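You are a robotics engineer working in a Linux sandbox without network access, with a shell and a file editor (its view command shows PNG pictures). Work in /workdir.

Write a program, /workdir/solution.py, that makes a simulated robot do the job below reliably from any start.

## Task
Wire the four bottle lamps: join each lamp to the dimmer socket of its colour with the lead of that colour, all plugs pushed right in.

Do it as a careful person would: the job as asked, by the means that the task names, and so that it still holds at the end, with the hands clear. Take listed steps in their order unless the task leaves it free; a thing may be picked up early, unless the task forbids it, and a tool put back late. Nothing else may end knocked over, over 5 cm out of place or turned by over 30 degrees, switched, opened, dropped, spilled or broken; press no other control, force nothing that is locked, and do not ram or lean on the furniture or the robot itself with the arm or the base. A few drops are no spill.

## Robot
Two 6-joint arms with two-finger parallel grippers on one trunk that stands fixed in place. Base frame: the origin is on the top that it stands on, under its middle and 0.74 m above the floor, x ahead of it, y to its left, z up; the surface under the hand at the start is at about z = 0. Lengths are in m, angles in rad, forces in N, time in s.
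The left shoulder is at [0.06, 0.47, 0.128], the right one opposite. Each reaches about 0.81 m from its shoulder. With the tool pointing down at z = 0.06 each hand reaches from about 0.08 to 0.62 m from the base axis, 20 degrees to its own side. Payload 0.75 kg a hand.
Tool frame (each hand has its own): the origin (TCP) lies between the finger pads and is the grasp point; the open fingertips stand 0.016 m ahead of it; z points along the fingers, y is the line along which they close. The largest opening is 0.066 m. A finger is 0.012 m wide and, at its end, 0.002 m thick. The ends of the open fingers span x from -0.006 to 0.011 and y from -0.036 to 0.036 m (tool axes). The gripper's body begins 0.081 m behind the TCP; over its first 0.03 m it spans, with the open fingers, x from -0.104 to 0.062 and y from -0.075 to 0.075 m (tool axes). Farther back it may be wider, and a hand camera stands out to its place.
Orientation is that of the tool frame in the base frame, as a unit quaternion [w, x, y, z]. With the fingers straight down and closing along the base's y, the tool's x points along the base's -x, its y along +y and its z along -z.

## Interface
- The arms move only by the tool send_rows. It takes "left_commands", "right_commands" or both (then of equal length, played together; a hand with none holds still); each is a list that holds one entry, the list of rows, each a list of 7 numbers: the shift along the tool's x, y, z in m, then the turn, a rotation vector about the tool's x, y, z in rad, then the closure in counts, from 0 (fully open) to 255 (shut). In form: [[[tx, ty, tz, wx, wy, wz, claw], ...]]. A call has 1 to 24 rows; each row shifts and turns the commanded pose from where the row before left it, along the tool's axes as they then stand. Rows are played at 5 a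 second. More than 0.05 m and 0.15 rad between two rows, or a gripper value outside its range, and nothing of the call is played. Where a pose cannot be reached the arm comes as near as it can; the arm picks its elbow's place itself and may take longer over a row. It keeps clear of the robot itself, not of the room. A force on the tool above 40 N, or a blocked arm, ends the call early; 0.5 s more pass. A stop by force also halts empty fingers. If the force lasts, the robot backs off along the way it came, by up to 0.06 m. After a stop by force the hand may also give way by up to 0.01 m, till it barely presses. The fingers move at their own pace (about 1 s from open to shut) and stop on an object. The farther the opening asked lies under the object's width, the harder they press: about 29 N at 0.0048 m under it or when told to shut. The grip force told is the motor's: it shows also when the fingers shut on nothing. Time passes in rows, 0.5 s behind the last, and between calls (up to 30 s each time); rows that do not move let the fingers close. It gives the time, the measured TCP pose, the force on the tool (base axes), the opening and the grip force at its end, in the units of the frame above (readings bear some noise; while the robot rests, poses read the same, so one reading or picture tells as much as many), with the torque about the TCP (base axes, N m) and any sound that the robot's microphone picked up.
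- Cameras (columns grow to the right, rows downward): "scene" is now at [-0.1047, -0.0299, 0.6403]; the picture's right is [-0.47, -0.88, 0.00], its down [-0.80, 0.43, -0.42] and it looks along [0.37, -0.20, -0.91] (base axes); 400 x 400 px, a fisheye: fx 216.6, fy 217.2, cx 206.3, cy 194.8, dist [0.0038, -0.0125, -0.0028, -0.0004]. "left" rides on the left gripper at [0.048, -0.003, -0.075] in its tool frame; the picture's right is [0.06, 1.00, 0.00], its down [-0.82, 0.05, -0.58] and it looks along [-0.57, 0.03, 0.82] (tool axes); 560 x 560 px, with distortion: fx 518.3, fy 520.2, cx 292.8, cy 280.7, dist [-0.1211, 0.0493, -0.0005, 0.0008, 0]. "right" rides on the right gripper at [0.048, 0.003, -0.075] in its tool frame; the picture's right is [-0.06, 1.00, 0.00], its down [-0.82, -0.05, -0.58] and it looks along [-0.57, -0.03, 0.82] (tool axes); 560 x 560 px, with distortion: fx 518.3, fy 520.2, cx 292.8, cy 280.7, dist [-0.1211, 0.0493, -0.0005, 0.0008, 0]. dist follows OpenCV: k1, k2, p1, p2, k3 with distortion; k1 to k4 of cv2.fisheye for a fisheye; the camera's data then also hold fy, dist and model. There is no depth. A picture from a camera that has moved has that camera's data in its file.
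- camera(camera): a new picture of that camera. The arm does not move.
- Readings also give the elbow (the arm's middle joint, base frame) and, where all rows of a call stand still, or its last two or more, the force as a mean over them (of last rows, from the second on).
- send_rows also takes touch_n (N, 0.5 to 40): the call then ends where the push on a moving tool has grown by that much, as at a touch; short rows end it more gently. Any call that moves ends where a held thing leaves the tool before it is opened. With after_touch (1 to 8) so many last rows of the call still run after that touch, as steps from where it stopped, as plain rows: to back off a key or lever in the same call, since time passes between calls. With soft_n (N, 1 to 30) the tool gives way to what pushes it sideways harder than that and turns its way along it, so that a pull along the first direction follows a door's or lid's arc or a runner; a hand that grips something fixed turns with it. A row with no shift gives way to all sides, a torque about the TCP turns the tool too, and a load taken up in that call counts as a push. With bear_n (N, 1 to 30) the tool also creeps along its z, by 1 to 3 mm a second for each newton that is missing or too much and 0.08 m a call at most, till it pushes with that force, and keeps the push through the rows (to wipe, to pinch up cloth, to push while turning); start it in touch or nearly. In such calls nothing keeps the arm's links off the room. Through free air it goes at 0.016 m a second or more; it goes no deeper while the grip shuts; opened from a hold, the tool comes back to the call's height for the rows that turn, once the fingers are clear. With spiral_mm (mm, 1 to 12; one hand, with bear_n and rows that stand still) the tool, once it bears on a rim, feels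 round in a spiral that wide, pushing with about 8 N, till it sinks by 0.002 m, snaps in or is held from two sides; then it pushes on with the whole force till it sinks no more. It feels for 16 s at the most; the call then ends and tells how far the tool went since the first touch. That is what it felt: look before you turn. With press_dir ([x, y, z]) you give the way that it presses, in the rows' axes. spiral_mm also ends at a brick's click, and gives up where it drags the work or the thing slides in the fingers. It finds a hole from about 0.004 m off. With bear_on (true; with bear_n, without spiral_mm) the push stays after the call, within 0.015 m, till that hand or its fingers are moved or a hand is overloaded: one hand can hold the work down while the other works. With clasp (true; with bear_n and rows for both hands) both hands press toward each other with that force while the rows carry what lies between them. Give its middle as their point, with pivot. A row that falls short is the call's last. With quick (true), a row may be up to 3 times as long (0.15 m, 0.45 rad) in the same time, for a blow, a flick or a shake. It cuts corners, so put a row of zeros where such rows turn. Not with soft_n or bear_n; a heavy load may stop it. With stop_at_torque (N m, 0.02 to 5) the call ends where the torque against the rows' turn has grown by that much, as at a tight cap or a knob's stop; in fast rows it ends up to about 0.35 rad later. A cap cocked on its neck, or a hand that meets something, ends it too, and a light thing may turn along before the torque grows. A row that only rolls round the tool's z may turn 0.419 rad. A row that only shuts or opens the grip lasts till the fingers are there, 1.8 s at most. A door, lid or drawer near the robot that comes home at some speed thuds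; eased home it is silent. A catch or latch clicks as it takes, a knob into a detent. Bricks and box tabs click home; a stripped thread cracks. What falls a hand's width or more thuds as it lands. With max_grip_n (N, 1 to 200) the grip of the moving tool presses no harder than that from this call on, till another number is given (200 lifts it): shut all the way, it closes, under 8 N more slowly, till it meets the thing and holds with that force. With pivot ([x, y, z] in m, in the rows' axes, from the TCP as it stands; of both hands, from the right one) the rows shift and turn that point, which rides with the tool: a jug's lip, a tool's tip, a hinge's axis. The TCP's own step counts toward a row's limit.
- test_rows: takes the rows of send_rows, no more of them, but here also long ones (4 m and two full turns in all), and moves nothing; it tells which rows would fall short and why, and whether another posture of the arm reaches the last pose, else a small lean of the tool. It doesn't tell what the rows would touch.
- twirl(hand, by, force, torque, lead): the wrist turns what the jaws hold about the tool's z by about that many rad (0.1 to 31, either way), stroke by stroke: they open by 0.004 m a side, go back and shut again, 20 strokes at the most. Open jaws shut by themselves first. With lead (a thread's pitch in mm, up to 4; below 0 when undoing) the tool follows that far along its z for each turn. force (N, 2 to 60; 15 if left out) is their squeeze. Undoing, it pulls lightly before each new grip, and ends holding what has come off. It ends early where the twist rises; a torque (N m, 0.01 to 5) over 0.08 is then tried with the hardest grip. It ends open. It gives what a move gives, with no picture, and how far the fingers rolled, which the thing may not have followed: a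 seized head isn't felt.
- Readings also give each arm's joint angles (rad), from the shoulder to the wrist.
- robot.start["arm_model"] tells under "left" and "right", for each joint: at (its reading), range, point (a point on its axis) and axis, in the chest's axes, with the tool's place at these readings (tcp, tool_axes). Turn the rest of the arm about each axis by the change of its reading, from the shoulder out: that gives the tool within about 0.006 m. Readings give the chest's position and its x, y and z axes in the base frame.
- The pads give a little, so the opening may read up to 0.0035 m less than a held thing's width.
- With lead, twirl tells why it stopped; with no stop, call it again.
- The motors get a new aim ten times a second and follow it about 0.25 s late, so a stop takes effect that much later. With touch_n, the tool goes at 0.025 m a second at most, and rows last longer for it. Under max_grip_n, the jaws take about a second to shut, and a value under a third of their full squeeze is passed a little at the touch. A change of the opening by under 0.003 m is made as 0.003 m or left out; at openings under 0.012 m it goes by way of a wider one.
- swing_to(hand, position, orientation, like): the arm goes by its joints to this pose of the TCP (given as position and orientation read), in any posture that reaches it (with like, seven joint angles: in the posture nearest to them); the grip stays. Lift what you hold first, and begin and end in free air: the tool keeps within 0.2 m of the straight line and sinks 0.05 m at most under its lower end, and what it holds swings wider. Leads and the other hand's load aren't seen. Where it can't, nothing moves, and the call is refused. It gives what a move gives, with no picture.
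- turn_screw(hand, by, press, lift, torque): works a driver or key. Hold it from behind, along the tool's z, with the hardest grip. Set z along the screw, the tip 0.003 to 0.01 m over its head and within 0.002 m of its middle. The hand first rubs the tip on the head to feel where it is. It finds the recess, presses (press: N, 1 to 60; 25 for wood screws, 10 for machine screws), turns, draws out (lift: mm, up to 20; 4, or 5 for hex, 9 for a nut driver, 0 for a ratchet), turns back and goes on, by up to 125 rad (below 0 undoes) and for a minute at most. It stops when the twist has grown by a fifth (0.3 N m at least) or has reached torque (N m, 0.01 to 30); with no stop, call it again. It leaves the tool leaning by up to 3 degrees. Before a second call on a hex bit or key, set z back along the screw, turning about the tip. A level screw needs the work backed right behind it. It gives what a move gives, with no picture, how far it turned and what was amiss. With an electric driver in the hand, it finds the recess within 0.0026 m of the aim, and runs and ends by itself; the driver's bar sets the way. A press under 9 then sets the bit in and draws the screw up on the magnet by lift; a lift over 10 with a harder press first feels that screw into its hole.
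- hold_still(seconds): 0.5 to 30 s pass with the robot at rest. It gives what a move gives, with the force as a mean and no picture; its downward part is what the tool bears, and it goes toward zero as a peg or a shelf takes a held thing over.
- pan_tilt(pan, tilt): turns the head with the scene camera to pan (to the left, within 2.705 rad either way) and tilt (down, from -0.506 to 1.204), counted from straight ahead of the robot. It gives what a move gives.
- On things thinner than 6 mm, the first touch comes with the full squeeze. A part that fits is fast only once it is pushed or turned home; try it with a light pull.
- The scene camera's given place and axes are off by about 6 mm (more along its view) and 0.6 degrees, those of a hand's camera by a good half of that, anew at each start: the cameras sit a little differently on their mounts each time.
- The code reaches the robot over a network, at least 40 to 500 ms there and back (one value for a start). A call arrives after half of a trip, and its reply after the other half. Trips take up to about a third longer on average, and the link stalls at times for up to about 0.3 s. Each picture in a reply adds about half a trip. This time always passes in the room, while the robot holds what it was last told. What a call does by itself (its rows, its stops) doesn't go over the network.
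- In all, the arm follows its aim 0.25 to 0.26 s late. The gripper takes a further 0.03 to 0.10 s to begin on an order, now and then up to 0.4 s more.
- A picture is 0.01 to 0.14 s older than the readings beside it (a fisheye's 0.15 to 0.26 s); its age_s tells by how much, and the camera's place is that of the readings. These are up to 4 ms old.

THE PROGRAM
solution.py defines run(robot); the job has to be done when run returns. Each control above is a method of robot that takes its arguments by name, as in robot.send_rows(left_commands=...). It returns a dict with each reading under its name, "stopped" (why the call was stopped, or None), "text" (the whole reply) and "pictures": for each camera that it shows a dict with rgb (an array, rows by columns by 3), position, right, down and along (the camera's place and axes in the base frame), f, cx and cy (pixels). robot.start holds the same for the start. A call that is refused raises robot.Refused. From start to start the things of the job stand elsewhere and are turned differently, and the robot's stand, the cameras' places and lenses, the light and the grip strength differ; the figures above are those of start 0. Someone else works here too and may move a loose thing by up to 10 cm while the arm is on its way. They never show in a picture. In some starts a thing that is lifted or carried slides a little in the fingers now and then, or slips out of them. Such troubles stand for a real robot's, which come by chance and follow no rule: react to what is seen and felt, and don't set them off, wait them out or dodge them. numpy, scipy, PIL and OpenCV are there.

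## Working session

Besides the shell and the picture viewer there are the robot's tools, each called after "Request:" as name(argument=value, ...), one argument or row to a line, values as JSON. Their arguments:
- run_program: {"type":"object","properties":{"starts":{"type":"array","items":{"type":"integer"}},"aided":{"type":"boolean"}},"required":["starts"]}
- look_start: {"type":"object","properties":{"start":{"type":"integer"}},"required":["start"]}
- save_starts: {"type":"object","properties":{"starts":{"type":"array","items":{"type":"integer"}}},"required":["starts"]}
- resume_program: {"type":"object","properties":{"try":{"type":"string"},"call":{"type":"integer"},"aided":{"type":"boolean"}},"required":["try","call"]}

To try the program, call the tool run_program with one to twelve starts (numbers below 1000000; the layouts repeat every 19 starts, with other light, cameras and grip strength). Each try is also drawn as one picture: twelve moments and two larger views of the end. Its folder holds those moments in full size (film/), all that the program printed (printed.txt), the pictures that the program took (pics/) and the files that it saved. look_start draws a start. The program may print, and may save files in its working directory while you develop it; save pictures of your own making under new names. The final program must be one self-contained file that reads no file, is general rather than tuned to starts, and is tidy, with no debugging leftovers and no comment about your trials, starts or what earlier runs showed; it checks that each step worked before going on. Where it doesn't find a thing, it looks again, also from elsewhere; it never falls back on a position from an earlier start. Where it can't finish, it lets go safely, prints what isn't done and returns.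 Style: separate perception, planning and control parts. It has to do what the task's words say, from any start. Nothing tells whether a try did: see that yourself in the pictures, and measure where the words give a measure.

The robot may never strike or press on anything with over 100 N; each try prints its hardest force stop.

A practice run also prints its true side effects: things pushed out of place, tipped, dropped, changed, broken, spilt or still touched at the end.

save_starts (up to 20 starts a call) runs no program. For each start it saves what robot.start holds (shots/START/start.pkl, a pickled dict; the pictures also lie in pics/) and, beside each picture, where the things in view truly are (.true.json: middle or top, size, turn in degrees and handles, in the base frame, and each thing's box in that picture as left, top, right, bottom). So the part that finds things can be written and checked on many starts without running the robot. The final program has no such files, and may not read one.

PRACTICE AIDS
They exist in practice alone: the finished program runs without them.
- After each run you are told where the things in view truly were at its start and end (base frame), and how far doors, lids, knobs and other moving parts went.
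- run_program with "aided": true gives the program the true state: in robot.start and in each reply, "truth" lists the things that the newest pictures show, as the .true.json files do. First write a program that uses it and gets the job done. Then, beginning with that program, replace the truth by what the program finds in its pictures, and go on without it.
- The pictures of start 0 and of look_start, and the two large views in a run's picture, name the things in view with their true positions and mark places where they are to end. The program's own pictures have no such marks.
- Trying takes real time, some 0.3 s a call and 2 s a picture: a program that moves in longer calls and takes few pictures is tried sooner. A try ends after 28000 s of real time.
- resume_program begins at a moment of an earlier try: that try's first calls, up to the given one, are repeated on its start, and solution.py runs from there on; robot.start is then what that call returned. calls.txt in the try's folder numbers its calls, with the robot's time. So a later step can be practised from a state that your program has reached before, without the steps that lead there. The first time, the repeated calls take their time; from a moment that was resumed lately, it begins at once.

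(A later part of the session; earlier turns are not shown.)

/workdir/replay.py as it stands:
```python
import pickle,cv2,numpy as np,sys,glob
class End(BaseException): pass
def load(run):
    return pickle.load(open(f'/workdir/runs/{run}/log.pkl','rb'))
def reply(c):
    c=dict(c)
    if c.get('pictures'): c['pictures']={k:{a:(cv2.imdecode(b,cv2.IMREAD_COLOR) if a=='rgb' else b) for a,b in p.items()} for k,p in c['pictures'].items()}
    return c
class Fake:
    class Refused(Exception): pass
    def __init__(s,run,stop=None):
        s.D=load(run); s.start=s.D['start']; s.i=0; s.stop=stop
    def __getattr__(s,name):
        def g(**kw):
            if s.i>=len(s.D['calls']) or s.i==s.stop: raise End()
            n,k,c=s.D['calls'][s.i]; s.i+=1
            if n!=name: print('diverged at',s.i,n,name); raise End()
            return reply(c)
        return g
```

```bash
        source = np.argmin(np.linalg.norm(self.places[nodes] - start, axis=1) + ~own[nodes])
        out[nodes] = dijkstra(graph, directed=False, indices=source)
        return np.where(own, out, np.inf)

    def far_end(self, colour, start):
        """The place of the lead that is farthest along the cord from start."""
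        run = self.along_cord(colour, start)
        return self.places[np.unravel_index(np.where(np.isfinite(run), run, -1).argmax(), run.shape)]

    def some_cord(self, colour):
        """A place on the longest piece of a lead, or None."""
        pieces = ndimage.label(self.leads[colour], np.ones((3, 3)))[0]
        sizes = np.bincount(pieces.ravel())[1:]
        return self.places[pieces == sizes.argmax() + 1][0] if sizes.max(initial=0) > 25 else None

    def cord_at(self, colour, place, yaw):
        """The frame of the cord near a place, x along it and nearest to the
        heading; None unless a single cord runs there."""
        places = self.places[self.leads[colour]]
        for _ in range(2):
            near = places[np.linalg.norm((places - place)[:, :2], axis=1) < 0.012]
            if len(near) < 10:
                return None
            place = near.mean(0)
        spread, axes = np.linalg.svd(near - place, full_matrices=False)[1:]
        if spread[1] > 0.42 * spread[0]:
            return None
        return level(place, yaw_of(axes[0] * (1 if axes[0] @ heading(yaw) > 0 else -1)))


def loose_plugs(views, row, colour, table, seated):
    """The plugs of a lead that lie on the table; seated are the frames of those that are in."""
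    def is_seated(plug):
        eye = plug.view.camera[:3, 3]
        return any(np.linalg.norm(np.cross(frame[:3, 3] - eye, unit(plug.place - eye))) < 0.016
                   for frame in seated)

    def merit(plug):
        return plug.quality + 0.3 * unit(plug.view.camera[:3, 3] - plug.place)[2]

    plugs = []
    for plug in sorted((p for view in views for p in find_plugs(view, colour, row)), key=merit, reverse=True):
        offsets = [np.abs(within(other.frame, plug.place)[:2]) for other in plugs]
        if (all(along > 0.025 or across > 0.01 for along, across in offsets)
                and not is_seated(plug) and not table.clutter[table.cells(plug.place)]):
            plugs.append(plug)
    return plugs[:2 - len(seated)]


'''+s[b:]
s=s.replace("self.note(view, mark, view.pixels(plug.place), PLUG_RADIUS)","self.note(view, mark, view.pixels(plug.place), PLUG_RADIUS)")
open('src/b_perception.py','w').write(s)
s=open('src/a_geometry.py').read()
s=s.replace("from dataclasses import dataclass\n","from dataclasses import dataclass\nfrom itertools import product\n")
s=s.replace("CORD_RADIUS = 0.002\n","CORD_RADIUS = 0.002\nCORD_LENGTH = 0.36\n")
open('src/a_geometry.py','w').write(s)
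EOF
cat > src/c_planning.py <<'EOF'

# --------------------------------------------------------------------------
# Planning
# --------------------------------------------------------------------------

WAIST_LIMIT = 1.32          # beyond this turn the arm meets the robot's own frame
ELBOW_RANGE = (0.35, 2.98)  # neither stretched nor folded onto itself
FOOT = (0.105, 0.14)        # radius and height of the arm's foot
PLUG_TILT = np.radians(40)  # lean of the hand that keeps it off the bottles
PAD = np.array([0.002, 0.0, 0.012])     # where the fingers hold a plug
PIN_TIP = np.array([PLUG_HALF + PIN_LENGTH, 0.0, 0.0])
HOVER = 0.025               # height over a grip at which the hand looks again
CARRY = 0.05                # height at which a plug passes over the others


def box_points(x, y, z, step=0.014):
    grids = [np.linspace(lo, hi, int(np.ceil((hi - lo) / step)) + 1) for lo, hi in (x, y, z)]
    points = np.stack(np.meshgrid(*grids, indexing="ij"), -1)
    shell = np.ones(points.shape[:3], bool)
    shell[1:-1, 1:-1, 1:-1] = False
    return points[shell]


HAND_BODY = np.vstack([
    box_points((-0.03, 0.03), (-0.075, 0.075), (-0.111, -0.081)),      # finger rail
    box_points((0.03, 0.062), (-0.025, 0.025), (-0.111, -0.075)),      # camera
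    box_points((-0.104, -0.03), (-0.023, 0.023), (-0.14, -0.092)),     # bracket
    box_points((-0.115, -0.104), (-0.023, 0.023), (-0.14, -0.115)),
    box_points((-0.04, 0.04), (-0.04, 0.04), (-0.24, -0.125), 0.027)])  # wrist


def finger_points(opening, held=None):
    """Points on both fingers, which are wedges, and on a plug that they hold."""
    points = []
    for back in (0.0, 0.005, 0.01, 0.017, 0.025, 0.035, 0.048, 0.062, 0.078):
        for x in np.linspace(-0.003 - 0.25 * back, 0.007 + 0.2 * back, 3):
            for y in (0.0, 0.002 + 0.42 * back):
                points += [(x, side * (opening / 2 + y), TIP_CORNER[2] - back) for side in (-1, 1)]
    if held is not None:
        points += list(apply(held, box_points((0, PIN_TIP[0]), (-0.004, 0.004), (-0.004, 0.004))))
    return np.array(points)


def gripping(frame, tilt, flip=False):
    """The tool's pose for taking the plug or cord that has this frame, with
    the fingertips as deep as the table lets them go."""
    dip = -np.arcsin(frame[2, 0])
    yaw = yaw_of(frame[:3, 0])
    tool = tool_pose((0, 0, 0), yaw + np.pi * flip, tilt + (dip if flip else -dip))
    tips = apply(tool, [(-0.003, 0, TIP_CORNER[2]), (TIP_CORNER[0], 0, TIP_CORNER[2])])
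    height = max(frame[2, 3] - PLUG_RADIUS, 0) + 0.0003 - tips[:, 2].min()
    return shifted(tool, np.r_[frame[:2, 3] - apply(tool, PAD)[:2], height])


def presenting(socket, held, gap, dip=0.0, rise=0.0):
    """The tool's pose that has the held plug's pin so far before a socket."""
    return socket @ level((-gap, 0, rise), 0, dip) @ pose(place=-PIN_TIP) @ np.linalg.inv(held)


def inspecting(socket, held):
    """Before a socket, dipped so that the plug shows against the table."""
    return presenting(socket, held, 0.045, np.radians(18), 0.004)


class Room:
    """What the hand has to keep clear of."""

    BOTTLE = ([0.0, 0.145, 0.19, 0.21], [0.032, 0.032, 0.016, 0.016])   # heights, radii
    ROW_HEIGHT = 0.066

    def __init__(self, row, foot, doubt=0.0):
        self.row, self.foot, self.doubt = row, foot, doubt
        self.seated = []
        self.table, self.clutter = None, []

    def update(self, table, seated):
        """Small strange things count as low, wide ones as walls."""
        self.table, self.seated = table, seated
        parts = ndimage.label(table.clutter)[0]
        wide = (np.bincount(parts.ravel()) * table.CELL ** 2 > 0.007)[parts]
        self.clutter = [(table.distances(table.clutter & ~wide), 0.065),
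                        (table.distances(table.clutter & wide), 0.3)]

    def clearance(self, points):
        """Distance of each point from the nearest thing, but for the table."""
        row = self.row
        x, y, z = within(row.frame, points).T
        outside = np.array([-x, np.maximum(row.ends[0] - y, y - row.ends[1]), z - self.ROW_HEIGHT])
        gaps = [np.linalg.norm(np.maximum(outside, 0), axis=0) + np.minimum(outside.max(0), 0)]
        radial = np.hypot(x[:, None] - row.bottles[:, 0], y[:, None] - row.bottles[:, 1]).min(1)
        gaps.append(np.maximum(radial - np.interp(z, *self.BOTTLE), z - self.BOTTLE[0][-1]))
        for frame in self.seated:
            along, side, up = within(frame, points).T
            behind = np.maximum(-2 * PLUG_HALF - along, 0)
            gaps.append(np.linalg.norm([behind, side, up], axis=0) - PLUG_RADIUS)
        for distances, height in self.clutter:
            gaps.append(np.maximum(distances[self.table.cells(points)] - 0.005, z - height))
        foot = np.maximum(np.linalg.norm((points - self.foot)[:, :2], axis=1) - FOOT[0], z - FOOT[1])
        return np.minimum(np.min(gaps, 0) - self.doubt, foot + 0.008)

    def admits(self, tool, fingers, margin=0.004):
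        body = apply(tool, HAND_BODY)
        return (body[:, 2].min() > 0.015 and self.clearance(body).min() > margin + 0.003
                and self.clearance(apply(tool, fingers)).min() > margin)


def steps(start, goal, shift, turn):
    """Poses on the straight way from start to goal, at most so far apart."""
    gap = difference(goal, start)
    count = int(np.ceil(max(np.linalg.norm(gap[:3]) / shift, np.linalg.norm(gap[3:]) / turn, 1e-6)))
    return [between(start, goal, (k + 1) / count) for k in range(count)]


def trace(body, q, poses, spare=0.0):
    """Joint angles for each pose in turn, or None if the arm can't follow
    with that much to spare."""
    low, high = body.chain.low + 0.04, body.chain.high - 0.04
    low[[0, 2, 4]] = -WAIST_LIMIT, ELBOW_RANGE[0], 0.08
    high[[0, 2]] = WAIST_LIMIT, ELBOW_RANGE[1]
    low, high = np.minimum(low + spare, q), np.maximum(high - spare, q)
    out = []
    for goal in poses:
        found = body.solve(goal, q)
        if found is None or np.abs(found - q).max() > 0.7 or (found < low).any() or (found > high).any():
            return None
        q = found
        out.append(q)
    return out


def posture(body, goal):
    """Joint angles that reach the pose with the elbow up, or None."""
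    wrist = apply(goal, (0, 0, -0.2)) - body.chain.points[1]
    q = np.array([np.clip(yaw_of(wrist), -1.2, 1.2), 0.2, 1.7, 0.0, 1.2, 0.0])
    q[5] = wrap(q[0] - yaw_of(goal[:3, 1]) + np.pi / 2)
    found = body.solve(goal, q)
    if found is None or trace(body, 0.5 * (q + found), [goal]) is None:
        found = trace(body, q, steps(body.tool(q), goal, 0.1, 0.2), 0.015)
        return found and found[-1]
    return found


def passable(body, room, q, corners, fingers, margin=0.004):
    """The joint angles at the end of a free way through these poses, or None."""
    poses = [p for a, b in zip([body.tool(q)] + corners, corners) for p in steps(a, b, 0.02, 0.11)]
    path = trace(body, q, poses, 0.01)
    return path[-1] if path and all(room.admits(p, fingers, margin) for p in poses) else None


def route(body, room, q, goal, fingers):
    """A free way to the goal, as its corners and the joint angles at its end:
    straight, else by way of poses farther off the row.  None if there is none."""
    def retreats(tool):
        yield []
        for away, up in ((0.0, 0.04), (0.04, 0.04), (0.08, 0.06), (0.0, max(0.25 - tool[2, 3], 0))):
            yield [shifted(tool, up * UP - away * room.row.inward)]

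    start = body.tool(q)
    margin = 0.004 if room.admits(start, fingers) else -0.004
    middle = within(room.row.frame, (start[:3, 3] + goal[:3, 3]) / 2)
    hubs = [[]] + [[tool_pose(apply(room.row.frame, (-0.15, y, 0.12)), room.row.yaw, 0.2)]
                   for y in (middle[1], 0.0)]
    ways = [a + hub + b + [goal] for hub in hubs for a in retreats(start) for b in retreats(goal)]
    for way in sorted(ways, key=len):
        end = passable(body, room, q, way, fingers, margin)
        if end is not None:
            return way, end
    return None


def viewpoints(body, room, target, distance, tilts, turn=0, roll=0):
    """Tool poses from which the camera looks at the target, the best first
    (angles in degrees)."""
    options = [(abs(extra) / 15 + rank, turn + extra, tilt)
               for extra in range(-60, 61, 15) for rank, tilt in enumerate(tilts)]
    fingers = finger_points(FULL_OPENING)
    for _, yaw, tilt in sorted(options):
        tool = tool_pose((0, 0, 0), room.row.yaw + np.radians(yaw), np.radians(tilt), np.radians(roll))
        tool = shifted(tool, target - apply(tool @ body.mount, (0, 0, distance)))
        if tool[2, 3] > 0.06 and room.admits(tool, fingers, 0.015) and posture(body, tool) is not None:
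            yield tool


@dataclass
class End:
    """A loose end of a lead; plug is None where the plug itself is hidden."""
    colour: str
    place: np.ndarray
    plug: Plug
    socket: tuple = None


@dataclass
class Grip:
    end: End
    frame: np.ndarray       # of the plug or the cord, x toward the pin
    run: float              # from the plug along the cord; 0 on the plug
    opening: float
    tilt: float
    flip: bool = False

    @property
    def tool(self):
        return gripping(self.frame, self.tilt, self.flip)


@dataclass
class Step:
    """Take a grip, then plug in or, given a way, lay the lead down at its end."""
    grip: Grip
    way: list = None


class Planner:
    """Chooses the next step: a plug that can go in as it lies, else a move
    that brings one to a free place within reach."""

    def __init__(self, body, q, room, sockets, plugged, plugs, failures):
        self.body, self.q, self.room = body, q, room
        self.table, self.row = room.table, room.row
        self.sockets, self.plugged, self.failures = sockets, plugged, failures
        self.ends = [end for colour in COLOURS for end in self.loose_ends(colour, plugs[colour])]

    def anchor(self, colour):
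        """Where the cord leaves the lead's plug that is in, or None."""
        places = [self.sockets[name] - 0.04 * self.row.inward for name in self.plugged if name[0] == colour]
        return places[0] if places else None

    def loose_ends(self, colour, plugs):
        """The lead's loose ends, each paired with the socket on its own side."""
        empty = [name for name in self.sockets if name[0] == colour and name not in self.plugged]
        ends = [End(colour, plug.place, plug) for plug in plugs]
        while len(ends) < len(empty) and self.table.some_cord(colour) is not None:
            start = ends[0].place if ends else self.anchor(colour)
            if start is None:
                start = self.table.some_cord(colour)
            ends.append(End(colour, self.table.far_end(colour, start), None))
        side = self.row.frame[:3, 1]
        ends.sort(key=lambda end: end.place @ side)
        for end, name in zip(ends, sorted(empty, key=lambda name: self.sockets[name] @ side)):
            end.socket = name
        return ends

    def failed_near(self, place):
        return sum(np.linalg.norm((place - spot)[:2]) < 0.012 for spot in self.failures)

    def next_step(self):
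        def order(end):
            begun = self.anchor(end.colour) is not None
            return np.linalg.norm(end.place - self.sockets[end.socket]) - begun + self.failed_near(end.place)

        ends = sorted(self.ends, key=order)
        for plan in (self.plug_in, self.move):
            for end in ends:
                step = plan(end)
                if step:
                    return step
        return None

    def openings(self, colour, frame, on_plug):
        """The openings for which the fingers land on bare table."""
        table = self.table
        radius = PLUG_RADIUS if on_plug else CORD_RADIUS
        front = PIN_TIP[0] if on_plug else 0.011
        x, y = np.meshgrid(np.arange(-0.013, front, 0.001), np.arange(-0.03, 0.0301, 0.001))
        cells = table.cells(apply(frame, np.stack([x, y, 0 * x], -1)))
        beside = np.abs(y) > radius + 0.005
        blocked = table.others(colour)[cells] | table.leads[colour][cells] & beside | ~table.seen[cells]
        free = np.abs(y[blocked & ((x < 0.011) | ~beside)]).min(initial=1.0)
        return [2 * (radius + spare) for spare in (0.007, 0.005, 0.0035) if radius + spare + 0.005 < free]

    def reach(self, grip):
        """The joint angles once the grip is taken, or None if it can't be."""
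        tool, fingers = grip.tool, finger_points(grip.opening)
        if not self.room.admits(tool, fingers, 0.005) or posture(self.body, tool) is None:
            return None
        found = route(self.body, self.room, self.q, shifted(tool, CARRY * UP), fingers)
        return found and passable(self.body, self.room, found[1], [tool], fingers)

    def plug_in(self, end):
        if not end.plug or self.failed_near(end.place) > 1:
            return None
        for opening in self.openings(end.colour, end.plug.frame, True):
            grip = Grip(end, end.plug.frame, 0.0, opening, PLUG_TILT)
            if self.reach(grip) is not None:
                return Step(grip)
        return None

    def grips(self, end):
        """Grips for moving an end, the nearest to its plug first."""
        holds = [(end.plug.frame, 0.0)] if end.plug else []
        run = self.table.along_cord(end.colour, end.place)
        hidden = 0.0 if end.plug else 0.01
        for far in np.arange(0.04, 0.3, 0.01):
            here, before = (np.abs(run - far + back) < 0.002 for back in (0, 0.015))
            if here.any() and before.any():
                place, toward = self.table.places[here].mean(0), self.table.places[before].mean(0)
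                frame = self.table.cord_at(end.colour, place, yaw_of(toward - place))
                if frame is not None:
                    holds.append((frame, far + hidden))
        anchor = self.anchor(end.colour)
        for frame, far in holds:
            if self.failed_near(frame[:3, 3]) > (0 if far else 2):
                continue
            if far and anchor is not None and np.linalg.norm((frame[:3, 3] - anchor)[:2]) < 0.06:
                continue
            for opening in self.openings(end.colour, frame, not far)[:1]:
                for flip, tilt in product((False, True), np.radians([10, 25, 40, -10])):
                    yield Grip(end, frame, far, opening, tilt, flip)

    def spots(self, end):
        """Frames on free table where a plug can be taken for plugging in, the best first."""
        table = self.table
        staying = table.leads[end.colour] & ~(table.along_cord(end.colour, end.place) < 0.2)
        room = table.distances(table.others(end.colour) | table.clutter | ~table.seen)
        room = np.minimum(room, table.distances(staying) + 0.006)
        plug = np.c_[np.linspace(-0.035, 0.025, 7), np.zeros((7, 2))]
        scored = []
        for x, y, turn in product(np.arange(-0.08, -0.19, -0.02), np.arange(*self.row.ends, 0.01), (0, -0.4, 0.4)):
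            frame = self.row.frame @ level((x, y, PLUG_RADIUS), turn)
            free = room[table.cells(apply(frame, plug))].min()
            far = np.linalg.norm(frame[:3, 3] - end.place) + 0.5 * np.linalg.norm(frame[:3, 3] - self.sockets[end.socket])
            cost = far + 0.05 * abs(turn) - 8 * min(free, 0.035) + 0.1 * self.failed_near(frame[:3, 3])
            scored.append((cost, frame))
        fingers, found = finger_points(0.03), []
        for _, frame in sorted(scored, key=lambda entry: entry[0]):
            if any(np.linalg.norm(frame[:3, 3] - other[:3, 3]) < 0.015 for other in found):
                continue
            tools = [gripping(shifted(frame, slip * self.row.inward), PLUG_TILT) for slip in (-0.012, 0.02)]
            if all(self.room.admits(tool, fingers) and posture(self.body, tool) is not None for tool in tools):
                found.append(frame)
                if len(found) == 8:
                    break
        return found

    def ways(self, grip, spot):
        """Ways for the hand after which the plug should lie on the spot."""
        lift = (0.03 if grip.run else CARRY) * UP
        start = [shifted(grip.tool, lift)]
        if within(self.row.frame, grip.end.place)[0] > -0.03:
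            start.append(shifted(start[0], -0.045 * self.row.inward))
        if grip.run < 0.15:
            laid = spot @ pose(place=(-grip.run, 0, 0))
        else:
            laid = shifted(grip.frame, (spot[:3, 3] - grip.end.place) * [1, 1, 0])
        anchor = self.anchor(grip.end.colour)
        if anchor is not None and np.linalg.norm(laid[:3, 3] - anchor) > CORD_LENGTH - grip.run - 0.04:
            return
        for ease in (0.0, 0.3) if grip.run else (0.0,):
            down = shifted(gripping(laid, grip.tilt - ease, grip.flip), 0.002 * UP)
            yield start + [shifted(down, lift + min(grip.run, 0.03) * laid[:3, 0]), down]

    def move(self, end):
        spots = self.spots(end)
        for grip in self.grips(end):
            q = self.reach(grip)
            if q is None:
                continue
            for way in (way for spot in spots for way in self.ways(grip, spot)):
                if (posture(self.body, way[-1]) is not None
                        and passable(self.body, self.room, q, way, finger_points(grip.opening)) is not None):
                    return Step(grip, way)
        return None

EOF
cat > src/d_control.py <<'EOF'

# --------------------------------------------------------------------------
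# Control
# --------------------------------------------------------------------------

class Setback(Exception):
    """A step did not work; the job goes on from a new look."""


class Arm:
    """Moves one arm by its true poses, making up for its joints' friction."""

    PLAY = np.array([2.7, 12.0, 8.0, 1.5, 1.5, 1.0]) * 1e-3     # half of each joint's dead band
    STIFFNESS = np.array([200, 200, 250, 100, 130, 1000.0])      # N m per rad

    def __init__(self, robot, side):
        self.robot, self.side = robot, side
        self.chain = Chain(robot.start, side)
        picture = robot.start["pictures"][side]
        self.lens = Lens(picture)
        self.body = Body(self.chain, np.linalg.inv(self.chain.home) @ told_pose(picture))
        self.sounds = []
        self.read(robot.start)
        self.aim = self.q.copy()        # the commanded pose, as joint angles
        self.lead = np.zeros(6)         # middle of each dead band
        self.opening = FULL_OPENING

    def read(self, reply):
        q = np.array(reply[self.side + "_joint angles"])[self.chain.used]
        miss = reply[self.side + "_position"] - self.chain.tool(q)[:3, 3]
        self.q = q + np.linalg.pinv(self.chain.jacobian(q)[:3]) @ miss
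        self.width = reply[self.side + "_gripper_width"]
        self.force = np.array(reply[self.side + "_force"])
        self.sounds += [line for line in reply["text"].splitlines() if line.startswith("heard")]

    def heard(self, sound):
        return any(sound in line for line in self.sounds)

    @property
    def tool(self):
        return self.body.tool(self.q)

    def look(self):
        picture = self.robot.camera(camera=self.side)["pictures"][self.side]
        q = self.chain.solve(told_pose(picture) @ np.linalg.inv(self.body.told_mount), self.q)
        if q is not None and np.abs(q - self.q).max() < 0.05:
            self.q = q
        return View(picture, self.body.camera(self.q), self.q)

    def rows(self, aims):
        claw = int(round(255 * (1 - self.opening / FULL_OPENING)))
        poses = self.chain.tool(np.array([self.aim] + list(aims)))
        moves = np.linalg.inv(poses[:-1]) @ poses[1:]
        turns = Rotation.from_matrix(moves[:, :3, :3]).as_rotvec()
        return {self.side + "_commands": [[row + [claw] for row in np.c_[moves[:, :3, 3], turns].tolist()]]}

    def play(self, aims, check=False):
        """Command these joint angles, one set a row."""
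        for first in range(0, len(aims), 24):
            part = aims[first:first + 24]
            try:
                if check and "fall short" in self.robot.test_rows(**self.rows(part))["text"]:
                    raise Setback("the way is out of the arm's reach")
                reply = self.robot.send_rows(**self.rows(part))
            except self.robot.Refused as refusal:
                raise Setback("a move was refused: %s" % refusal)
            self.read(reply)
            if reply["stopped"] or "out of reach" in reply["text"]:
                self.aim, self.lead = self.q.copy(), np.zeros(6)
                raise Setback(reply["stopped"] or "the arm fell short")
            self.aim = part[-1]

    def follow(self, path, learn=True, check=False):
        """Go through these joint angles, leading each joint by its dead band."""
        aims, way = [], np.zeros(6)
        for last, q in zip([self.q] + path, path):
            way = np.where(np.abs(q - last) > 3e-4, np.sign(q - last), way)
            aims.append(q + self.lead + way * self.PLAY)
        self.play(aims, check)
        if learn:
            seen = np.clip(self.aim - self.q - way * self.PLAY, -0.03, 0.03)
            self.lead += 0.7 * np.abs(way) * (seen - self.lead)

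    def move(self, *goals, pace=0.03, learn=True):
        """Go through these poses in straight lines, easing into the last."""
        poses = [p for a, b in zip([self.tool, *goals], goals) for p in steps(a, b, pace, 0.11)]
        before = ([self.tool] + poses)[-2]
        poses[-1:] = [between(before, goals[-1], part) for part in (0.6, 0.9, 1.0)]
        path = trace(self.body, self.q, poses, -0.01)
        if path is None:
            raise Setback("a pose is out of the arm's reach")
        self.follow(path, learn, check=len(path) > 6)

    def miss(self, goal, point):
        return apply(goal, point) - apply(self.tool, point)

    def settle(self, goal, point, near, tries=3):
        """Bring a point of the tool's frame to within near of where the goal has it."""
        for _ in range(tries):
            if np.linalg.norm(self.miss(goal, point)) < near:
                break
            self.follow([self.joints_for(goal)])

    def joints_for(self, goal):
        q = self.body.solve(goal, self.q)
        if q is None:
            raise Setback("a pose is out of the arm's reach")
        return q

    def push(self, goal, direction, force):
        """Go to the goal in a direction and bear that way with the force."""
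        q = self.joints_for(goal)
        slope = self.body.jacobian(q)
        way = np.sign(np.linalg.lstsq(slope, np.r_[direction, 0, 0, 0], rcond=None)[0])
        self.play([q + self.lead + way * self.PLAY + slope[:3].T @ (force * direction) / self.STIFFNESS])

    def relax(self):
        self.play([self.q + self.lead])

    def set_fingers(self, opening):
        self.opening = opening
        self.play([self.aim] * 2)

EOF
cat > src/e_task.py <<'EOF'

class Job:
    """The skills that the job is made of, and their order."""

    MOST_STEPS = 45

    def __init__(self, robot):
        self.robot = robot
        self.arm = self.room = self.row = self.fingers = None
        self.sockets, self.plugged, self.failures = {}, set(), []
        self.retreat = None     # where to lay down what the hand holds

    # ---- moving and looking

    def go(self, goal, held=None, pace=0.03):
        arm = self.arm
        fingers = finger_points(max(arm.opening, arm.width), held)
        found = route(arm.body, self.room, arm.q, goal, fingers)
        if found is None:
            raise Setback("there is no free way")
        arm.move(*found[0], pace=pace)

    def look_at(self, target, distance, tilts, turn=0, roll=0):
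        """Pictures of a place given in the row's axes: one, or none if no viewpoint is in reach."""
        arm = self.arm
        arm.opening = FULL_OPENING
        target = apply(self.row.frame, target)
        for tool, _ in zip(viewpoints(arm.body, self.room, target, distance, tilts, turn, roll), range(3)):
            try:
                self.go(tool)
                if arm.width < FULL_OPENING - 0.002:
                    arm.set_fingers(FULL_OPENING)
                return [arm.look()]
            except Setback:
                continue
        return []

    def sweep(self, beyond, count):
        """Places along the row, beginning at the end that the hand is nearer to."""
        places = np.linspace(self.row.ends[0] - beyond, self.row.ends[1] + beyond, count)
        return places[::-1] if within(self.row.frame, self.arm.tool[:3, 3])[1] > 0 else places

    # ---- finding the sockets

    def find_row(self):
        """Find the lamps roughly with the head camera and choose the nearer arm."""
        robot = self.robot
        pan, tilt = robot.start["head pan, tilt"]
        lamps = find_lamps(robot.start["pictures"]["scene"])
        for turn in (0.0, -0.5, 0.5):
            if lamps is None:
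                robot.pan_tilt(pan=pan + turn, tilt=tilt - 0.15)
                lamps = find_lamps(robot.camera(camera="scene")["pictures"]["scene"])
        if lamps is None:
            raise Setback("the lamps are not to be seen")
        self.arm = Arm(robot, "left" if lamps[:, 1].mean() > 0 else "right")
        self.set_row(lamps, 0.02)

    def set_row(self, lamps, doubt):
        foot = self.arm.chain.points[0]
        self.row = Row(lamps, foot)
        self.room = Room(self.row, foot, doubt)

    def calibrate(self):
        """Look at the sockets from far and near till all are placed."""
        arm = self.arm
        calibration, views = Calibration(arm.body, arm.lens), []

        def take_in(new_views, doubt):
            views.extend(new_views)
            for view in new_views:
                calibration.note_sockets(view)
            if len(calibration.sightings) < 6:
                return np.inf
            self.fingers, calibration.fingertips = find_fingers(views) or (None, None)
            miss = calibration.update()
            arm.body = calibration.body
            lamps = [place for name, place in calibration.places.items() if name[1] == "lamp"]
            if len(lamps) == len(COLOURS):
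                self.set_row(np.array(lamps), doubt)
            return miss

        for again in range(3):
            take_in([view for y in self.sweep(0.04 * again - 0.04, 4 + again)
                     for view in self.look_at((-0.07, y, 0), 0.36, (0, 10, 20))], 0.01)
            ways = zip(self.sweep(-0.05, 6), (20, -10, 15, -15, 0, 10), (0, -12, 12, -8, 12, -6))
            miss = take_in([view for y, turn, roll in ways for view in
                            self.look_at((-0.02, y, 0.03), 0.22 + 0.03 * again, (35, 28, 20), turn, roll)], 0.01)
            if miss < 1.0 and len(calibration.sockets()) == 2 * len(COLOURS) and self.fingers is not None:
                break
        else:
            raise Setback("the sockets could not all be placed")
        for view in views:
            view.camera = arm.body.camera(view.joints)
            calibration.note_plugs(view, self.row)
        take_in([], 0.0)
        self.sockets = calibration.sockets()

    # ---- looking at the leads

    def seated(self, colour=None):
        return [self.row.seated(self.sockets[name]) for name in self.plugged if colour in (None, name[0])]

    def survey(self, back=0.0):
        """Map the table and find the loose plugs; back looks nearer to the robot."""
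        views = [view for y in self.sweep(0.07, 6)
                 for view in self.look_at((-0.125 - back, y, 0), 0.34, (-12, 0, 12, 24))]
        if not views:
            raise Setback("the table is not to be seen")
        for view in views:
            self.plugged -= set(find_sockets(view))
        table = Table(views, self.row, self.fingers)
        self.room.update(table, self.seated())
        return {colour: loose_plugs(views, self.row, colour, table, self.seated(colour)) for colour in COLOURS}

    # ---- handling a lead

    def take(self, grip):
        """Close the fingers on a plug or a cord; gives its frame in the tool's."""
        arm, colour = self.arm, grip.end.colour
        arm.opening = grip.opening
        self.go(shifted(grip.tool, CARRY * UP))
        arm.move(shifted(grip.tool, HOVER * UP), pace=0.012)
        view = arm.look()
        if grip.run:
            table = Table([view], self.row, view.value < 0.12)
            frame = table.cord_at(colour, grip.frame[:3, 3], yaw_of(grip.frame[:3, 0]))
        else:
            plug = refind_plug(grip.end.plug, view)
            frame = plug and plug.frame
        if frame is None:
            raise Setback("the %s lead is not where it was" % colour)
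        grip.frame = frame
        tool = grip.tool
        if not self.room.admits(tool, finger_points(grip.opening), 0.002):
            raise Setback("the %s lead lies too near to something" % colour)
        above = shifted(tool, 0.014 * UP)
        arm.move(above, pace=0.008)
        arm.settle(above, PAD, 0.002)
        arm.move(tool, pace=0.006, learn=False)
        for _ in range(2):
            miss = arm.miss(tool, PAD)
            if np.linalg.norm(miss[:2]) > 0.002 or miss[2] < -0.001:
                arm.follow([arm.joints_for(shifted(tool, 0.5 * miss * UP))], learn=False)
        self.retreat = tool
        arm.set_fingers(0.0)
        low, high = (0.001, 0.007) if grip.run else (0.008, 0.0135)
        if not low < arm.width < high:
            raise Setback("the grip on the %s lead is %.1f mm wide" % (colour, 1000 * arm.width))
        held = np.linalg.inv(arm.tool) @ frame
        held[1, 3] = 0.0
        return held

    def release(self, opening):
        """Open the fingers a little and draw them away."""
        arm = self.arm
        arm.set_fingers(opening)
        self.retreat = None
        for away in (0.012, 0.0):
            goal = shifted(arm.tool, CARRY * UP - away * self.row.inward)
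            if trace(arm.body, arm.q, steps(arm.tool, goal, 0.02, 0.1)):
                arm.move(goal, pace=0.012)
                return

    def shift(self, step):
        self.take(step.grip)
        self.arm.move(*step.way, pace=0.012, learn=False)
        self.release(step.grip.opening)

    def plug_in(self, grip):
        arm, name = self.arm, grip.end.socket
        socket = level(self.sockets[name], self.row.yaw)
        held = self.take(grip)
        arm.move(shifted(arm.tool, CARRY * UP), pace=0.012)
        self.go(shifted(inspecting(socket, held), 0.02 * UP), held, pace=0.02)
        for aside, up in ((0, 0), (0, 0), (0, -0.003), (0, 0.003), (0.003, 0), (-0.003, 0)):
            arm.move(inspecting(socket, held), pace=0.012)
            frame = find_held_plug(arm.look(), name[0], arm.tool @ held)
            if frame is None:
                raise Setback("the %s plug does not show between the fingers" % name[0])
            held = np.linalg.inv(arm.tool) @ frame
            if not self.room.admits(presenting(socket, held, -PIN_LENGTH), finger_points(arm.width), 0.001):
                raise Setback("the %s plug has slid in the fingers" % name[0])
            if self.insert(socket @ pose(place=(0, aside, up)), held):
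                self.plugged.add(name)
                arm.relax()
                self.release(0.022)
                return
        raise Setback("the %s plug does not go into the %s" % name)

    def insert(self, socket, held):
        """Bring the pin to the socket and push it home; on a miss, draw back."""
        arm, pin = self.arm, apply(held, PIN_TIP)
        arm.move(presenting(socket, held, 0.02), pace=0.01)
        for gap in (0.013, 0.007, 0.002):
            arm.follow([arm.joints_for(presenting(socket, held, gap))])
        arm.settle(presenting(socket, held, 0.001), pin, 0.002)
        if self.push_home(socket, held):
            return True
        arm.move(presenting(socket, held, 0.015), pace=0.005, learn=False)
        return False

    def push_home(self, socket, held):
        """Push straight and ever harder till the plug snaps in."""
        arm, pin = self.arm, apply(held, PIN_TIP)
        arm.sounds.clear()
        for force in (0, 4, 8, 12, 15, 18, 21, 24, 27):
            depth = within(socket, apply(arm.tool, pin))[0]
            if force > 15 and depth < 0.5 * PIN_LENGTH or np.linalg.norm(arm.force) > 34:
                break
            arm.push(presenting(socket, held, -min(depth + 0.003, PIN_LENGTH + 0.003)), self.row.inward, force)
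            if arm.heard("snap"):
                return True
        return False

    def let_go(self):
        """Lay down whatever the hand holds, and lift the hand off the table."""
        arm = self.arm
        try:
            if self.retreat is not None and arm.width > 0.001:
                if np.linalg.norm(arm.miss(self.retreat, PAD)) > 0.008:
                    self.go(shifted(self.retreat, CARRY * UP), pace=0.02)
                    arm.move(shifted(self.retreat, 0.003 * UP), pace=0.01, learn=False)
        except Setback:
            arm.relax()
        if arm.tool[2, 3] < 0.09 or arm.opening < 0.02:
            self.release(max(arm.opening, 0.022))

    # ---- the whole job

    def work(self):
        self.find_row()
        self.calibrate()
        idle = 0
        for _ in range(self.MOST_STEPS):
            step = None
            try:
                plugs = self.survey(0.04 * (idle % 3))
                if len(self.plugged) == len(self.sockets):
                    return
                step = Planner(self.arm.body, self.arm.q, self.room, self.sockets,
                               self.plugged, plugs, self.failures).next_step()
                idle = 0 if step else idle + 1
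                if idle > 5:
                    return
                if step is None:
                    self.failures.clear()
                elif step.way:
                    self.shift(step)
                else:
                    self.plug_in(step.grip)
            except Setback as setback:
                print("setback:", setback)
                if step:
                    self.failures.append(step.grip.frame[:3, 3])
                self.let_go()

    def finish(self):
        """Raise the hand clear of everything and say what is left undone."""
        if self.arm is not None:
            self.let_go()
            self.arm.opening = FULL_OPENING
            self.go(tool_pose(apply(self.row.frame, (-0.2, 0, 0.26)), self.row.yaw, 0.0))


def run(robot):
    job = Job(robot)
    for part in (job.work, job.finish):
        try:
            part()
        except Setback as setback:
            print("gave up:", setback)
    missing = [name for name in product(COLOURS, ("lamp", "dimmer")) if name not in job.plugged]
    for colour, socket in missing:
        print("not done: the %s plug is not in its %s socket" % (colour, socket))
    if not missing:
        print("All four lamps are wired to the dimmer.")
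EOF
cat > src/spy.py <<'EOF'
import traceback as _tb
_out = []
def say(*a):
    _out.append(' '.join(str(x) for x in a))
def _wrap(owner, name, after=None, before=None):
    get = (lambda: owner[name]) if isinstance(owner, dict) else (lambda: getattr(owner, name))
    f = get()
    def g(*a, **k):
        if before: before(*a, **k)
        r = f(*a, **k)
        if after: after(r, *a, **k)
        return r
    if isinstance(owner, dict): owner[name] = g
    else: setattr(owner, name, g)
_spy = [None]
def _n(): return '[%d]' % len(_spy[0].calls)
def _mm(v): return np.round(np.array(v) * 1000, 1)
def _cal(r, job):
    e = job.arm.body.errors
    say(_n(), 'cal', np.degrees(e[:6]), _mm(e[6:9]), np.degrees(e[9:12]))
    say('  sockets', ' '.join('%s%s %.1f,%.1f' % (k[0][0], k[1][0], *(within(job.row.frame, p)[:2] * 1000)) for k, p in job.sockets.items()))
_wrap(Job, 'calibrate', _cal)
_wrap(Calibration, 'update', lambda r, c: note('cal', errors=c.body.errors, places=dict(c.places), sightings=list(c.sightings), tips=c.fingertips, miss=r))
def _step(r, pl):
    say(_n(), 'ends', ' '.join('%s%s(%.0f,%.0f,%s)' % (e.colour[0], e.socket[1][0], *(e.place[:2] * 1000), '%.0f' % np.degrees(yaw_of(e.plug.frame[:3, 0])) if e.plug else '?') for e in pl.ends))
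    t = pl.table; im = np.where(t.seen[..., None], 70, 0).astype(np.uint8).repeat(3, 2); im[t.clutter] = 200
    for c, rgb in zip(COLOURS, ((255, 110, 170), (240, 210, 40), (60, 200, 100), (70, 150, 255))): im[t.leads[c]] = rgb
    im = cv2.resize(im, None, fx=2, fy=2, interpolation=cv2.INTER_NEAREST)
    px = lambda p: tuple(int(2 * v + 1) for v in t.cells(np.array(p))[::-1])
    for e in pl.ends:
        cv2.circle(im, px(e.place), 9, (255, 255, 255) if e.plug else (255, 0, 0), 1)
    if r:
        g = r.grip
        say('  STEP', g.end.colour, g.end.socket[1], 'MOVE' if r.way else 'plug', 'run %.2f open %.0f tilt %.0f flip %d' % (g.run, g.opening * 1000, np.degrees(g.tilt), g.flip), _mm(g.frame[:2, 3]), *(['->', _mm(r.way[-1][:2, 3])] if r.way else []))
        cv2.line(im, px(apply(g.frame, (0, 0.014, 0))), px(apply(g.frame, (0, -0.014, 0))), (255, 0, 0), 2)
        if r.way:
            for a, b in zip([g.tool] + r.way, r.way): cv2.line(im, px(a[:3, 3]), px(b[:3, 3]), (255, 255, 255), 1)
    else: say('  NO STEP')
    note('map', im=cv2.imencode('.png', im[::-1, ::-1])[1], n=len(_spy[0].calls))
_wrap(Planner, 'next_step', _step)
def _refind(r, plug, view):
    say('  ' + _n(), 'refind', *([_mm(within(plug.frame, r.place)), 'dip %.0f q %.2f' % (-np.degrees(np.arcsin(r.frame[2, 0])), r.quality)] if r else [None]))
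_wrap(globals(), 'refind_plug', _refind)
def _held(r, view, colour, expected):
    if r is None: say('  ' + _n(), 'held None'); return
    d = np.linalg.inv(expected) @ r
    say('  ' + _n(), 'held', _mm(d[:3, 3]), np.degrees(Rotation.from_matrix(d[:3, :3]).as_rotvec())[1:].round(1))
    note('inhand', frame=r, camera=view.camera, colour=colour)
_wrap(globals(), 'find_held_plug', _held)
_wrap(Job, 'take', lambda r, job, g: say('  ' + _n(), 'took w %.1f miss' % (job.arm.width * 1000), _mm(job.arm.miss(g.tool, PAD))))
_push = []
_wrap(Arm, 'push', lambda r, arm, goal, d, f: _push.append((f, round(float(arm.force @ d)))))
def _home0(job, socket, held):
    _push.clear(); _push.append(_mm(within(socket, apply(job.arm.tool @ held, PIN_TIP))))
_wrap(Job, 'push_home', lambda r, job, socket, held: say('  ' + _n(), 'push', 'OK' if r else 'FAIL', _push[0], '->', _mm(within(socket, apply(job.arm.tool @ held, PIN_TIP))), _push[-1], job.arm.force), _home0)
_print = print
def print(*a):
    say(_n(), *a); _print(*a)
_run = run
def run(robot):
    spy = _spy[0] = Spy(robot); t0 = _time.process_time()
    try:
        _run(spy)
    except Exception:
        say(_tb.format_exc()); raise
    finally:
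        say('cpu %.0f s; sounds' % (_time.process_time() - t0), [(i + 1, l[7:]) for i, c in enumerate(spy.calls) for l in c[2].get('text', '').splitlines() if l.startswith('heard') and l != 'heard: snap'])
        if not getattr(robot, 'offline', False) is True:
            open('trace.txt', 'w').write('\n'.join(_out) + '\n')
            _pickle.dump(dict(start=robot.start, calls=spy.calls, log=LOG), open('log.pkl', 'wb'))
EOF
sed -i "s/if not getattr(robot, 'offline', False) is True:/if type(robot).__name__ != 'Fake':/" src/spy.py
python3 build.py dev spy && python3 -c "import solution" && cat > maps.py <<'EOF'
import replay,sys,cv2,numpy as np
ims=[]
for run in sys.argv[1:]:
    sel=None
    if ':' in run: run,sel=run.split(':'); sel=eval('slice(%s)'%sel.replace('_',','))
    L=[l for l in replay.load(run)['log'] if l['tag']=='map']
    for l in (L[sel] if sel else L):
        im=cv2.imdecode(l['im'],1)[:,90:-60].copy(); cv2.putText(im,'%s [%d]'%(run,l['n']),(5,335),0,0.6,(255,255,255),1); ims.append(cv2.resize(im,(640,240),interpolation=cv2.INTER_AREA))
cols=3 if len(ims)>4 else 2
while len(ims)%cols: ims.append(ims[0]*0)
cv2.imwrite('/workdir/view/m.png',np.vstack([np.hstack(ims[i:i+cols]) for i in range(0,len(ims),cols)])[...,::-1])
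EOF
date
```

```text
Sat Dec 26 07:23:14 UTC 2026
```

Request:
run_program(
  starts=[0],
  aided=true,
)

```text
start 0: the program ran to its end; ended at 1793 s after 1453 calls; force stops 0; side effects: none; picture: runs/009_start0/film.png
truly, at the start (base frame, m): pink lead middle [0.188, -0.016, 0.003]; yellow lead middle [0.223, -0.23, 0.004]; yellow plug middle [0.322, -0.27, 0.006], turned -75.0 degrees; blue lead middle [0.189, -0.156, 0.003]; blue plug middle [0.278, -0.227, 0.006], turned -103.0 degrees; green lead middle [0.262, -0.385, 0.003]; green plug middle [0.362, -0.331, 0.006], turned -87.0 degrees; green plug middle [0.367, -0.426, 0.006], turned -87.0 degrees; sorter base middle [0.315, 0.39, 0.051], turned -90.0 degrees; coin sorter leaflet middle [0.584, 0.39, 0.133], turned -90.0 degrees; green coin tube middle [0.208, 0.498, 0.035], turned 90.0 degrees; purple coin tube middle [0.208, 0.444, 0.035], turned 90.0 degrees; pink coin tube middle [0.208, 0.39, 0.035], turned 90.0 degrees; tube holder middle [0.208, 0.39, 0.007], turned -90.0 degrees; blue coin tube middle [0.208, 0.336, 0.035], turned 90.0 degrees; yellow coin tube middle [0.208, 0.282, 0.035], turned 90.0 degrees
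truly, at the end (base frame, m): pink lead middle [0.316, -0.087, 0.016]; pink plug middle [0.407, -0.192, 0.032], turned -91.0 degrees; yellow lead middle [0.242, -0.342, 0.004]; yellow plug middle [0.323, -0.266, 0.006], turned -53.0 degrees; yellow plug middle [0.328, -0.301, 0.006], turned -45.0 degrees; blue lead middle [0.266, -0.346, 0.012]; blue plug middle [0.316, -0.286, 0.006], turned -76.0 degrees; blue plug middle [0.406, -0.345, 0.031], turned -90.0 degrees; green lead middle [0.28, -0.361, 0.012]; green plug middle [0.323, -0.223, 0.006], turned -51.0 degrees; sorter base middle [0.315, 0.39, 0.051], turned -90.0 degrees; coin sorter leaflet middle [0.584, 0.39, 0.133], turned -90.0 degrees; green coin tube middle [0.208, 0.498, 0.035], turned 90.0 degrees; purple coin tube middle [0.208, 0.444, 0.035], turned 90.0 degrees; pink coin tube middle [0.208, 0.39, 0.035], turned 90.0 degrees; tube holder middle [0.208, 0.39, 0.007], turned -90.0 degrees
setback: the green lead is not where it was
not done: the yellow plug is not in its lamp socket
not done: the yellow plug is not in its dimmer socket
not done: the green plug is not in its dimmer socket
not done: the blue plug is not in its dimmer socket
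```

```bash
cd /workdir; cat runs/009_start0/trace.txt | cut -c1-220 | head -90; python3 maps.py 009_start0:0_12
```

```text
[29] cal [-0.   -0.32  0.42  0.4  -0.8  -4.03] [-4.2  0.3 -3.5] [-0.04 -0.09 -0.11]
  sockets gl 0.0,-225.2 bd -0.0,-54.2 bl -0.0,-135.1 pd 0.0,18.0 yd -0.2,53.9 gd 0.0,-18.0 pl 0.0,225.2 yl -0.0,135.0
[47] ends pd(300,-34,15) pl(275,59,16) yd(323,-270,15) yl(324,-147,20) gl(369,-426,3) gd(363,-330,4) bl(279,-227,-13) bd(302,-130,-10)
  STEP blue lamp plug run 0.00 open 26 tilt 40 flip 0 [ 278.9 -227. ]
  [51] refind [-0.   0.  -0.1] dip -0 q 0.82
  [54] took w 10.3 miss [-0.5  0.5 -0.7]
  [60] held [ 1.   0.1 -0.3] [-0.5 -0.5]
  [71] push OK [-1.6  0.7 -0.8] -> [15.6  0.8 -0.8] (21, -17) [-16.7  -2.6  -8.6]
[93] ends pd(300,-33,16) pl(275,59,16) yd(324,-270,10) yl(326,-150,27) gl(369,-427,3) gd(363,-330,4) bd(307,-128,36)
  STEP pink dimmer plug run 0.00 open 26 tilt 40 flip 0 [300.1 -33.1]
  [97] refind [ 0.1 -0.6  0.1] dip 1 q 0.63
  [100] took w 10.3 miss [ 0.3  0.5 -0.4]
  [106] held [ 1.7  0.1 -0.7] [-1.2  0.1]
  [115] push OK [-0.9  0.4  0.5] -> [11.7  0.7  0. ] (15, -20) [-20.3 -11.6   2.5]
[137] ends pl(277,48,71) yd(324,-270,11) yl(325,-150,27) gl(369,-427,3) gd(363,-330,4) bd(307,-129,36)
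  STEP pink lamp plug run 0.00 open 26 tilt 40 flip 0 [276.8  47.9]
  [141] refind [-0.4  0.7  1.3] dip 2 q 0.75
  [144] took w 10.8 miss [-1.9  1.5  0.5]
  [150] held [ 2.3  0.  -1.4] [-2.3  0.3]
  [159] push OK [-2.5 -0.2  0.5] -> [10.6  0.8  0. ] (15, -15) [-14.9 -10.5   1.2]
[181] ends yd(324,-270,11) yl(325,-149,27) gl(369,-427,3) gd(363,-330,3) bd(307,-128,38)
  STEP blue dimmer MOVE run 0.04 open 11 tilt 10 flip 0 [ 277.7 -152.7] -> [ 280.3 -220.9]
  [189] took w 2.2 miss [-0.4  1.3  0.6]
[212] ends yd(323,-270,14) yl(320,-200,28) gl(369,-426,3) gd(363,-330,3) bd(321,-216,4)
  STEP blue dimmer MOVE run 0.12 open 18 tilt 10 flip 0 [ 219.1 -249.1] -> [ 220.4 -241.1]
  [219] took w 2.9 miss [-0.6  1.2 -0. ]
[242] ends yd(326,-272,25) yl(335,-219,13) gl(369,-426,3) gd(363,-330,4) bd(328,-234,-7)
  STEP blue dimmer MOVE run 0.13 open 18 tilt 10 flip 0 [ 215.1 -247.2] -> [ 201.1 -330.6]
  [249] took w 2.9 miss [-0.4  0.4  0.4]
[272] ends yd(159,-325,?) yl(329,-298,23) gl(369,-426,3) gd(361,-330,5) bd(311,-288,1)
  STEP green lamp MOVE run 0.00 open 26 tilt -10 flip 1 [ 369.2 -425.5] -> [ 337.6 -419. ]
  [276] refind [-1.9  0.3  2.6] dip 0 q 0.50
  [279] took w 10.6 miss [0.6 0.5 0.5]
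[304] ends yd(159,-323,?) yl(328,-298,23) gl(345,-422,10) gd(362,-332,10) bd(311,-287,1)
  STEP green lamp MOVE run 0.00 open 26 tilt 25 flip 0 [ 345.4 -421.8] -> [ 338.3 -419.3]
  [308] refind [-1.1  0.5  1.9] dip 2 q 0.84
  [311] took w 10.6 miss [ 0.8 -0.2  0.2]
[334] ends yd(159,-325,?) yl(328,-298,24) gl(344,-421,11) gd(362,-331,10) bd(311,-287,1)
  STEP green lamp MOVE run 0.00 open 26 tilt 25 flip 0 [ 344.1 -421.3] -> [ 338.3 -419.3]
  [338] refind [-0.9  0.4  1.6] dip 2 q 0.84
  [342] took w 10.6 miss [ 0.2 -0.2  0.5]
[365] ends yd(159,-325,?) yl(329,-297,24) gl(347,-423,9) gd(363,-332,10) bd(311,-287,1)
  STEP green lamp MOVE run 0.00 open 26 tilt 25 flip 0 [ 346.9 -422.9] -> [ 338.3 -419.3]
  [369] refind [ 1.6  1.2 -1.9] dip -3 q 0.79
  [373] took w 10.6 miss [-1.6  1.5 -0.5]
[396] ends yd(159,-325,?) yl(329,-297,23) gl(342,-421,11) gd(363,-332,10) bd(311,-287,1)
  STEP green lamp MOVE run 0.00 open 26 tilt 25 flip 0 [ 341.5 -420.9] -> [ 338.3 -419.3]
  [400] refind [-0.7  0.4  1. ] dip 2 q 0.84
  [404] took w 10.6 miss [-0.6 -1.2 -0.2]
[427] ends yd(329,-298,23) yl(322,-271,26) gl(344,-422,10) gd(362,-331,11) bd(311,-287,1)
  STEP green lamp MOVE run 0.00 open 26 tilt 25 flip 0 [ 343.6 -421.6] -> [ 338.3 -419.3]
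  [431] refind [-1.2  0.6  1.7] dip 3 q 0.84
  [434] took w 10.6 miss [1.5 1.1 0. ]
[457] ends yd(159,-323,?) yl(329,-298,23) gl(346,-424,9) gd(362,-331,11) bd(311,-287,1)
  STEP green lamp MOVE run 0.00 open 26 tilt 25 flip 0 [ 346.3 -423.5] -> [ 338.3 -419.3]
  [461] refind [-0.9  0.3  1.4] dip 2 q 0.84
  [465] took w 10.6 miss [-0.1  0.4 -0.7]
[488] ends yd(159,-325,?) yl(329,-298,23) gl(344,-423,9) gd(362,-331,11) bd(311,-287,1)
  STEP green lamp MOVE run 0.00 open 26 tilt 25 flip 0 [ 344.4 -423.3] -> [ 338.3 -419.3]
  [492] refind None
[492] setback: the green lead is not where it was
[513] ends yd(159,-325,?) yl(329,-298,23) gl(345,-423,9) gd(362,-331,11) bd(311,-287,1)
  STEP green dimmer MOVE run 0.05 open 11 tilt 10 flip 0 [ 317.3 -340.7] -> [ 270.3 -220.9]
  [521] took w 2.4 miss [-0.5  0.8  0.3]
[544] ends yd(328,-298,29) yl(323,-266,24) gl(356,-419,-34) gd(321,-218,12) bd(311,-285,-1)
  STEP green lamp plug run 0.00 open 26 tilt 40 flip 0 [ 355.7 -419. ]
  [548] refind [-0.8 -0.6  0.6] dip 1 q 0.84
  [551] took w 10.8 miss [-1.7 -0.5 -0.2]
  [557] held [ 1.4  0.1 -1.1] [-1.2 -0.1]
  [564] push OK [-1.9 -0.1 -0.6] -> [10.8  0.9  0.2] (8, -15) [-15.   -0.3  -0.7]
[586] ends yd(179,-357,?) yl(329,-300,44) gd(327,-224,49) bd(316,-285,13)
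  STEP green dimmer MOVE run 0.00 open 26 tilt 10 flip 0 [ 326.6 -224. ] -> [ 320.3 -220.7]
  [590] refind [-0.5  0.9  2.8] dip 5 q 0.82
  [593] took w 10.6 miss [-0.2  0.4  1.4]
[616] ends yd(179,-357,?) yl(329,-300,43) gd(322,-221,45) bd(316,-285,14)
  STEP green dimmer MOVE run 0.00 open 26 tilt 10 flip 0 [ 322.5 -220.9] -> [ 320.3 -220.7]
  [620] refind [0.1 0.4 1.6] dip 3 q 0.79
  [623] took w 10.6 miss [-1.   1.6  0.6]
[646] ends yd(179,-357,?) yl(329,-300,44) gd(323,-222,42) bd(317,-285,14)
  STEP green dimmer MOVE run 0.00 open 26 tilt 10 flip 0 [ 322.8 -222.3] -> [ 320.3 -220.7]
  [650] refind [-0.9  0.9  2.9] dip 7 q 0.82
  [654] took w 10.6 miss [-0.5 -0.3 -0.2]
[677] ends yd(241,-381,?) yl(263,-307,?) gd(323,-222,45) bd(317,-285,13)
  STEP green dimmer MOVE run 0.00 open 26 tilt 10 flip 0 [ 322.9 -221.5] -> [ 320.3 -220.7]
  [681] refind [-0.5  0.9  2.9] dip 6 q 0.81
  [685] took w 10.6 miss [-0.8  0.5  0.8]
[708] ends yd(179,-359,?) yl(329,-300,44) gd(323,-222,43) bd(316,-285,14)
  STEP green dimmer MOVE run 0.00 open 26 tilt 10 flip 0 [ 323.2 -222.2] -> [ 320.3 -220.7]
  [712] refind [-0.1  0.8  2.6] dip 5 q 0.65
  [715] took w 10.6 miss [1.  0.4 1.1]
```

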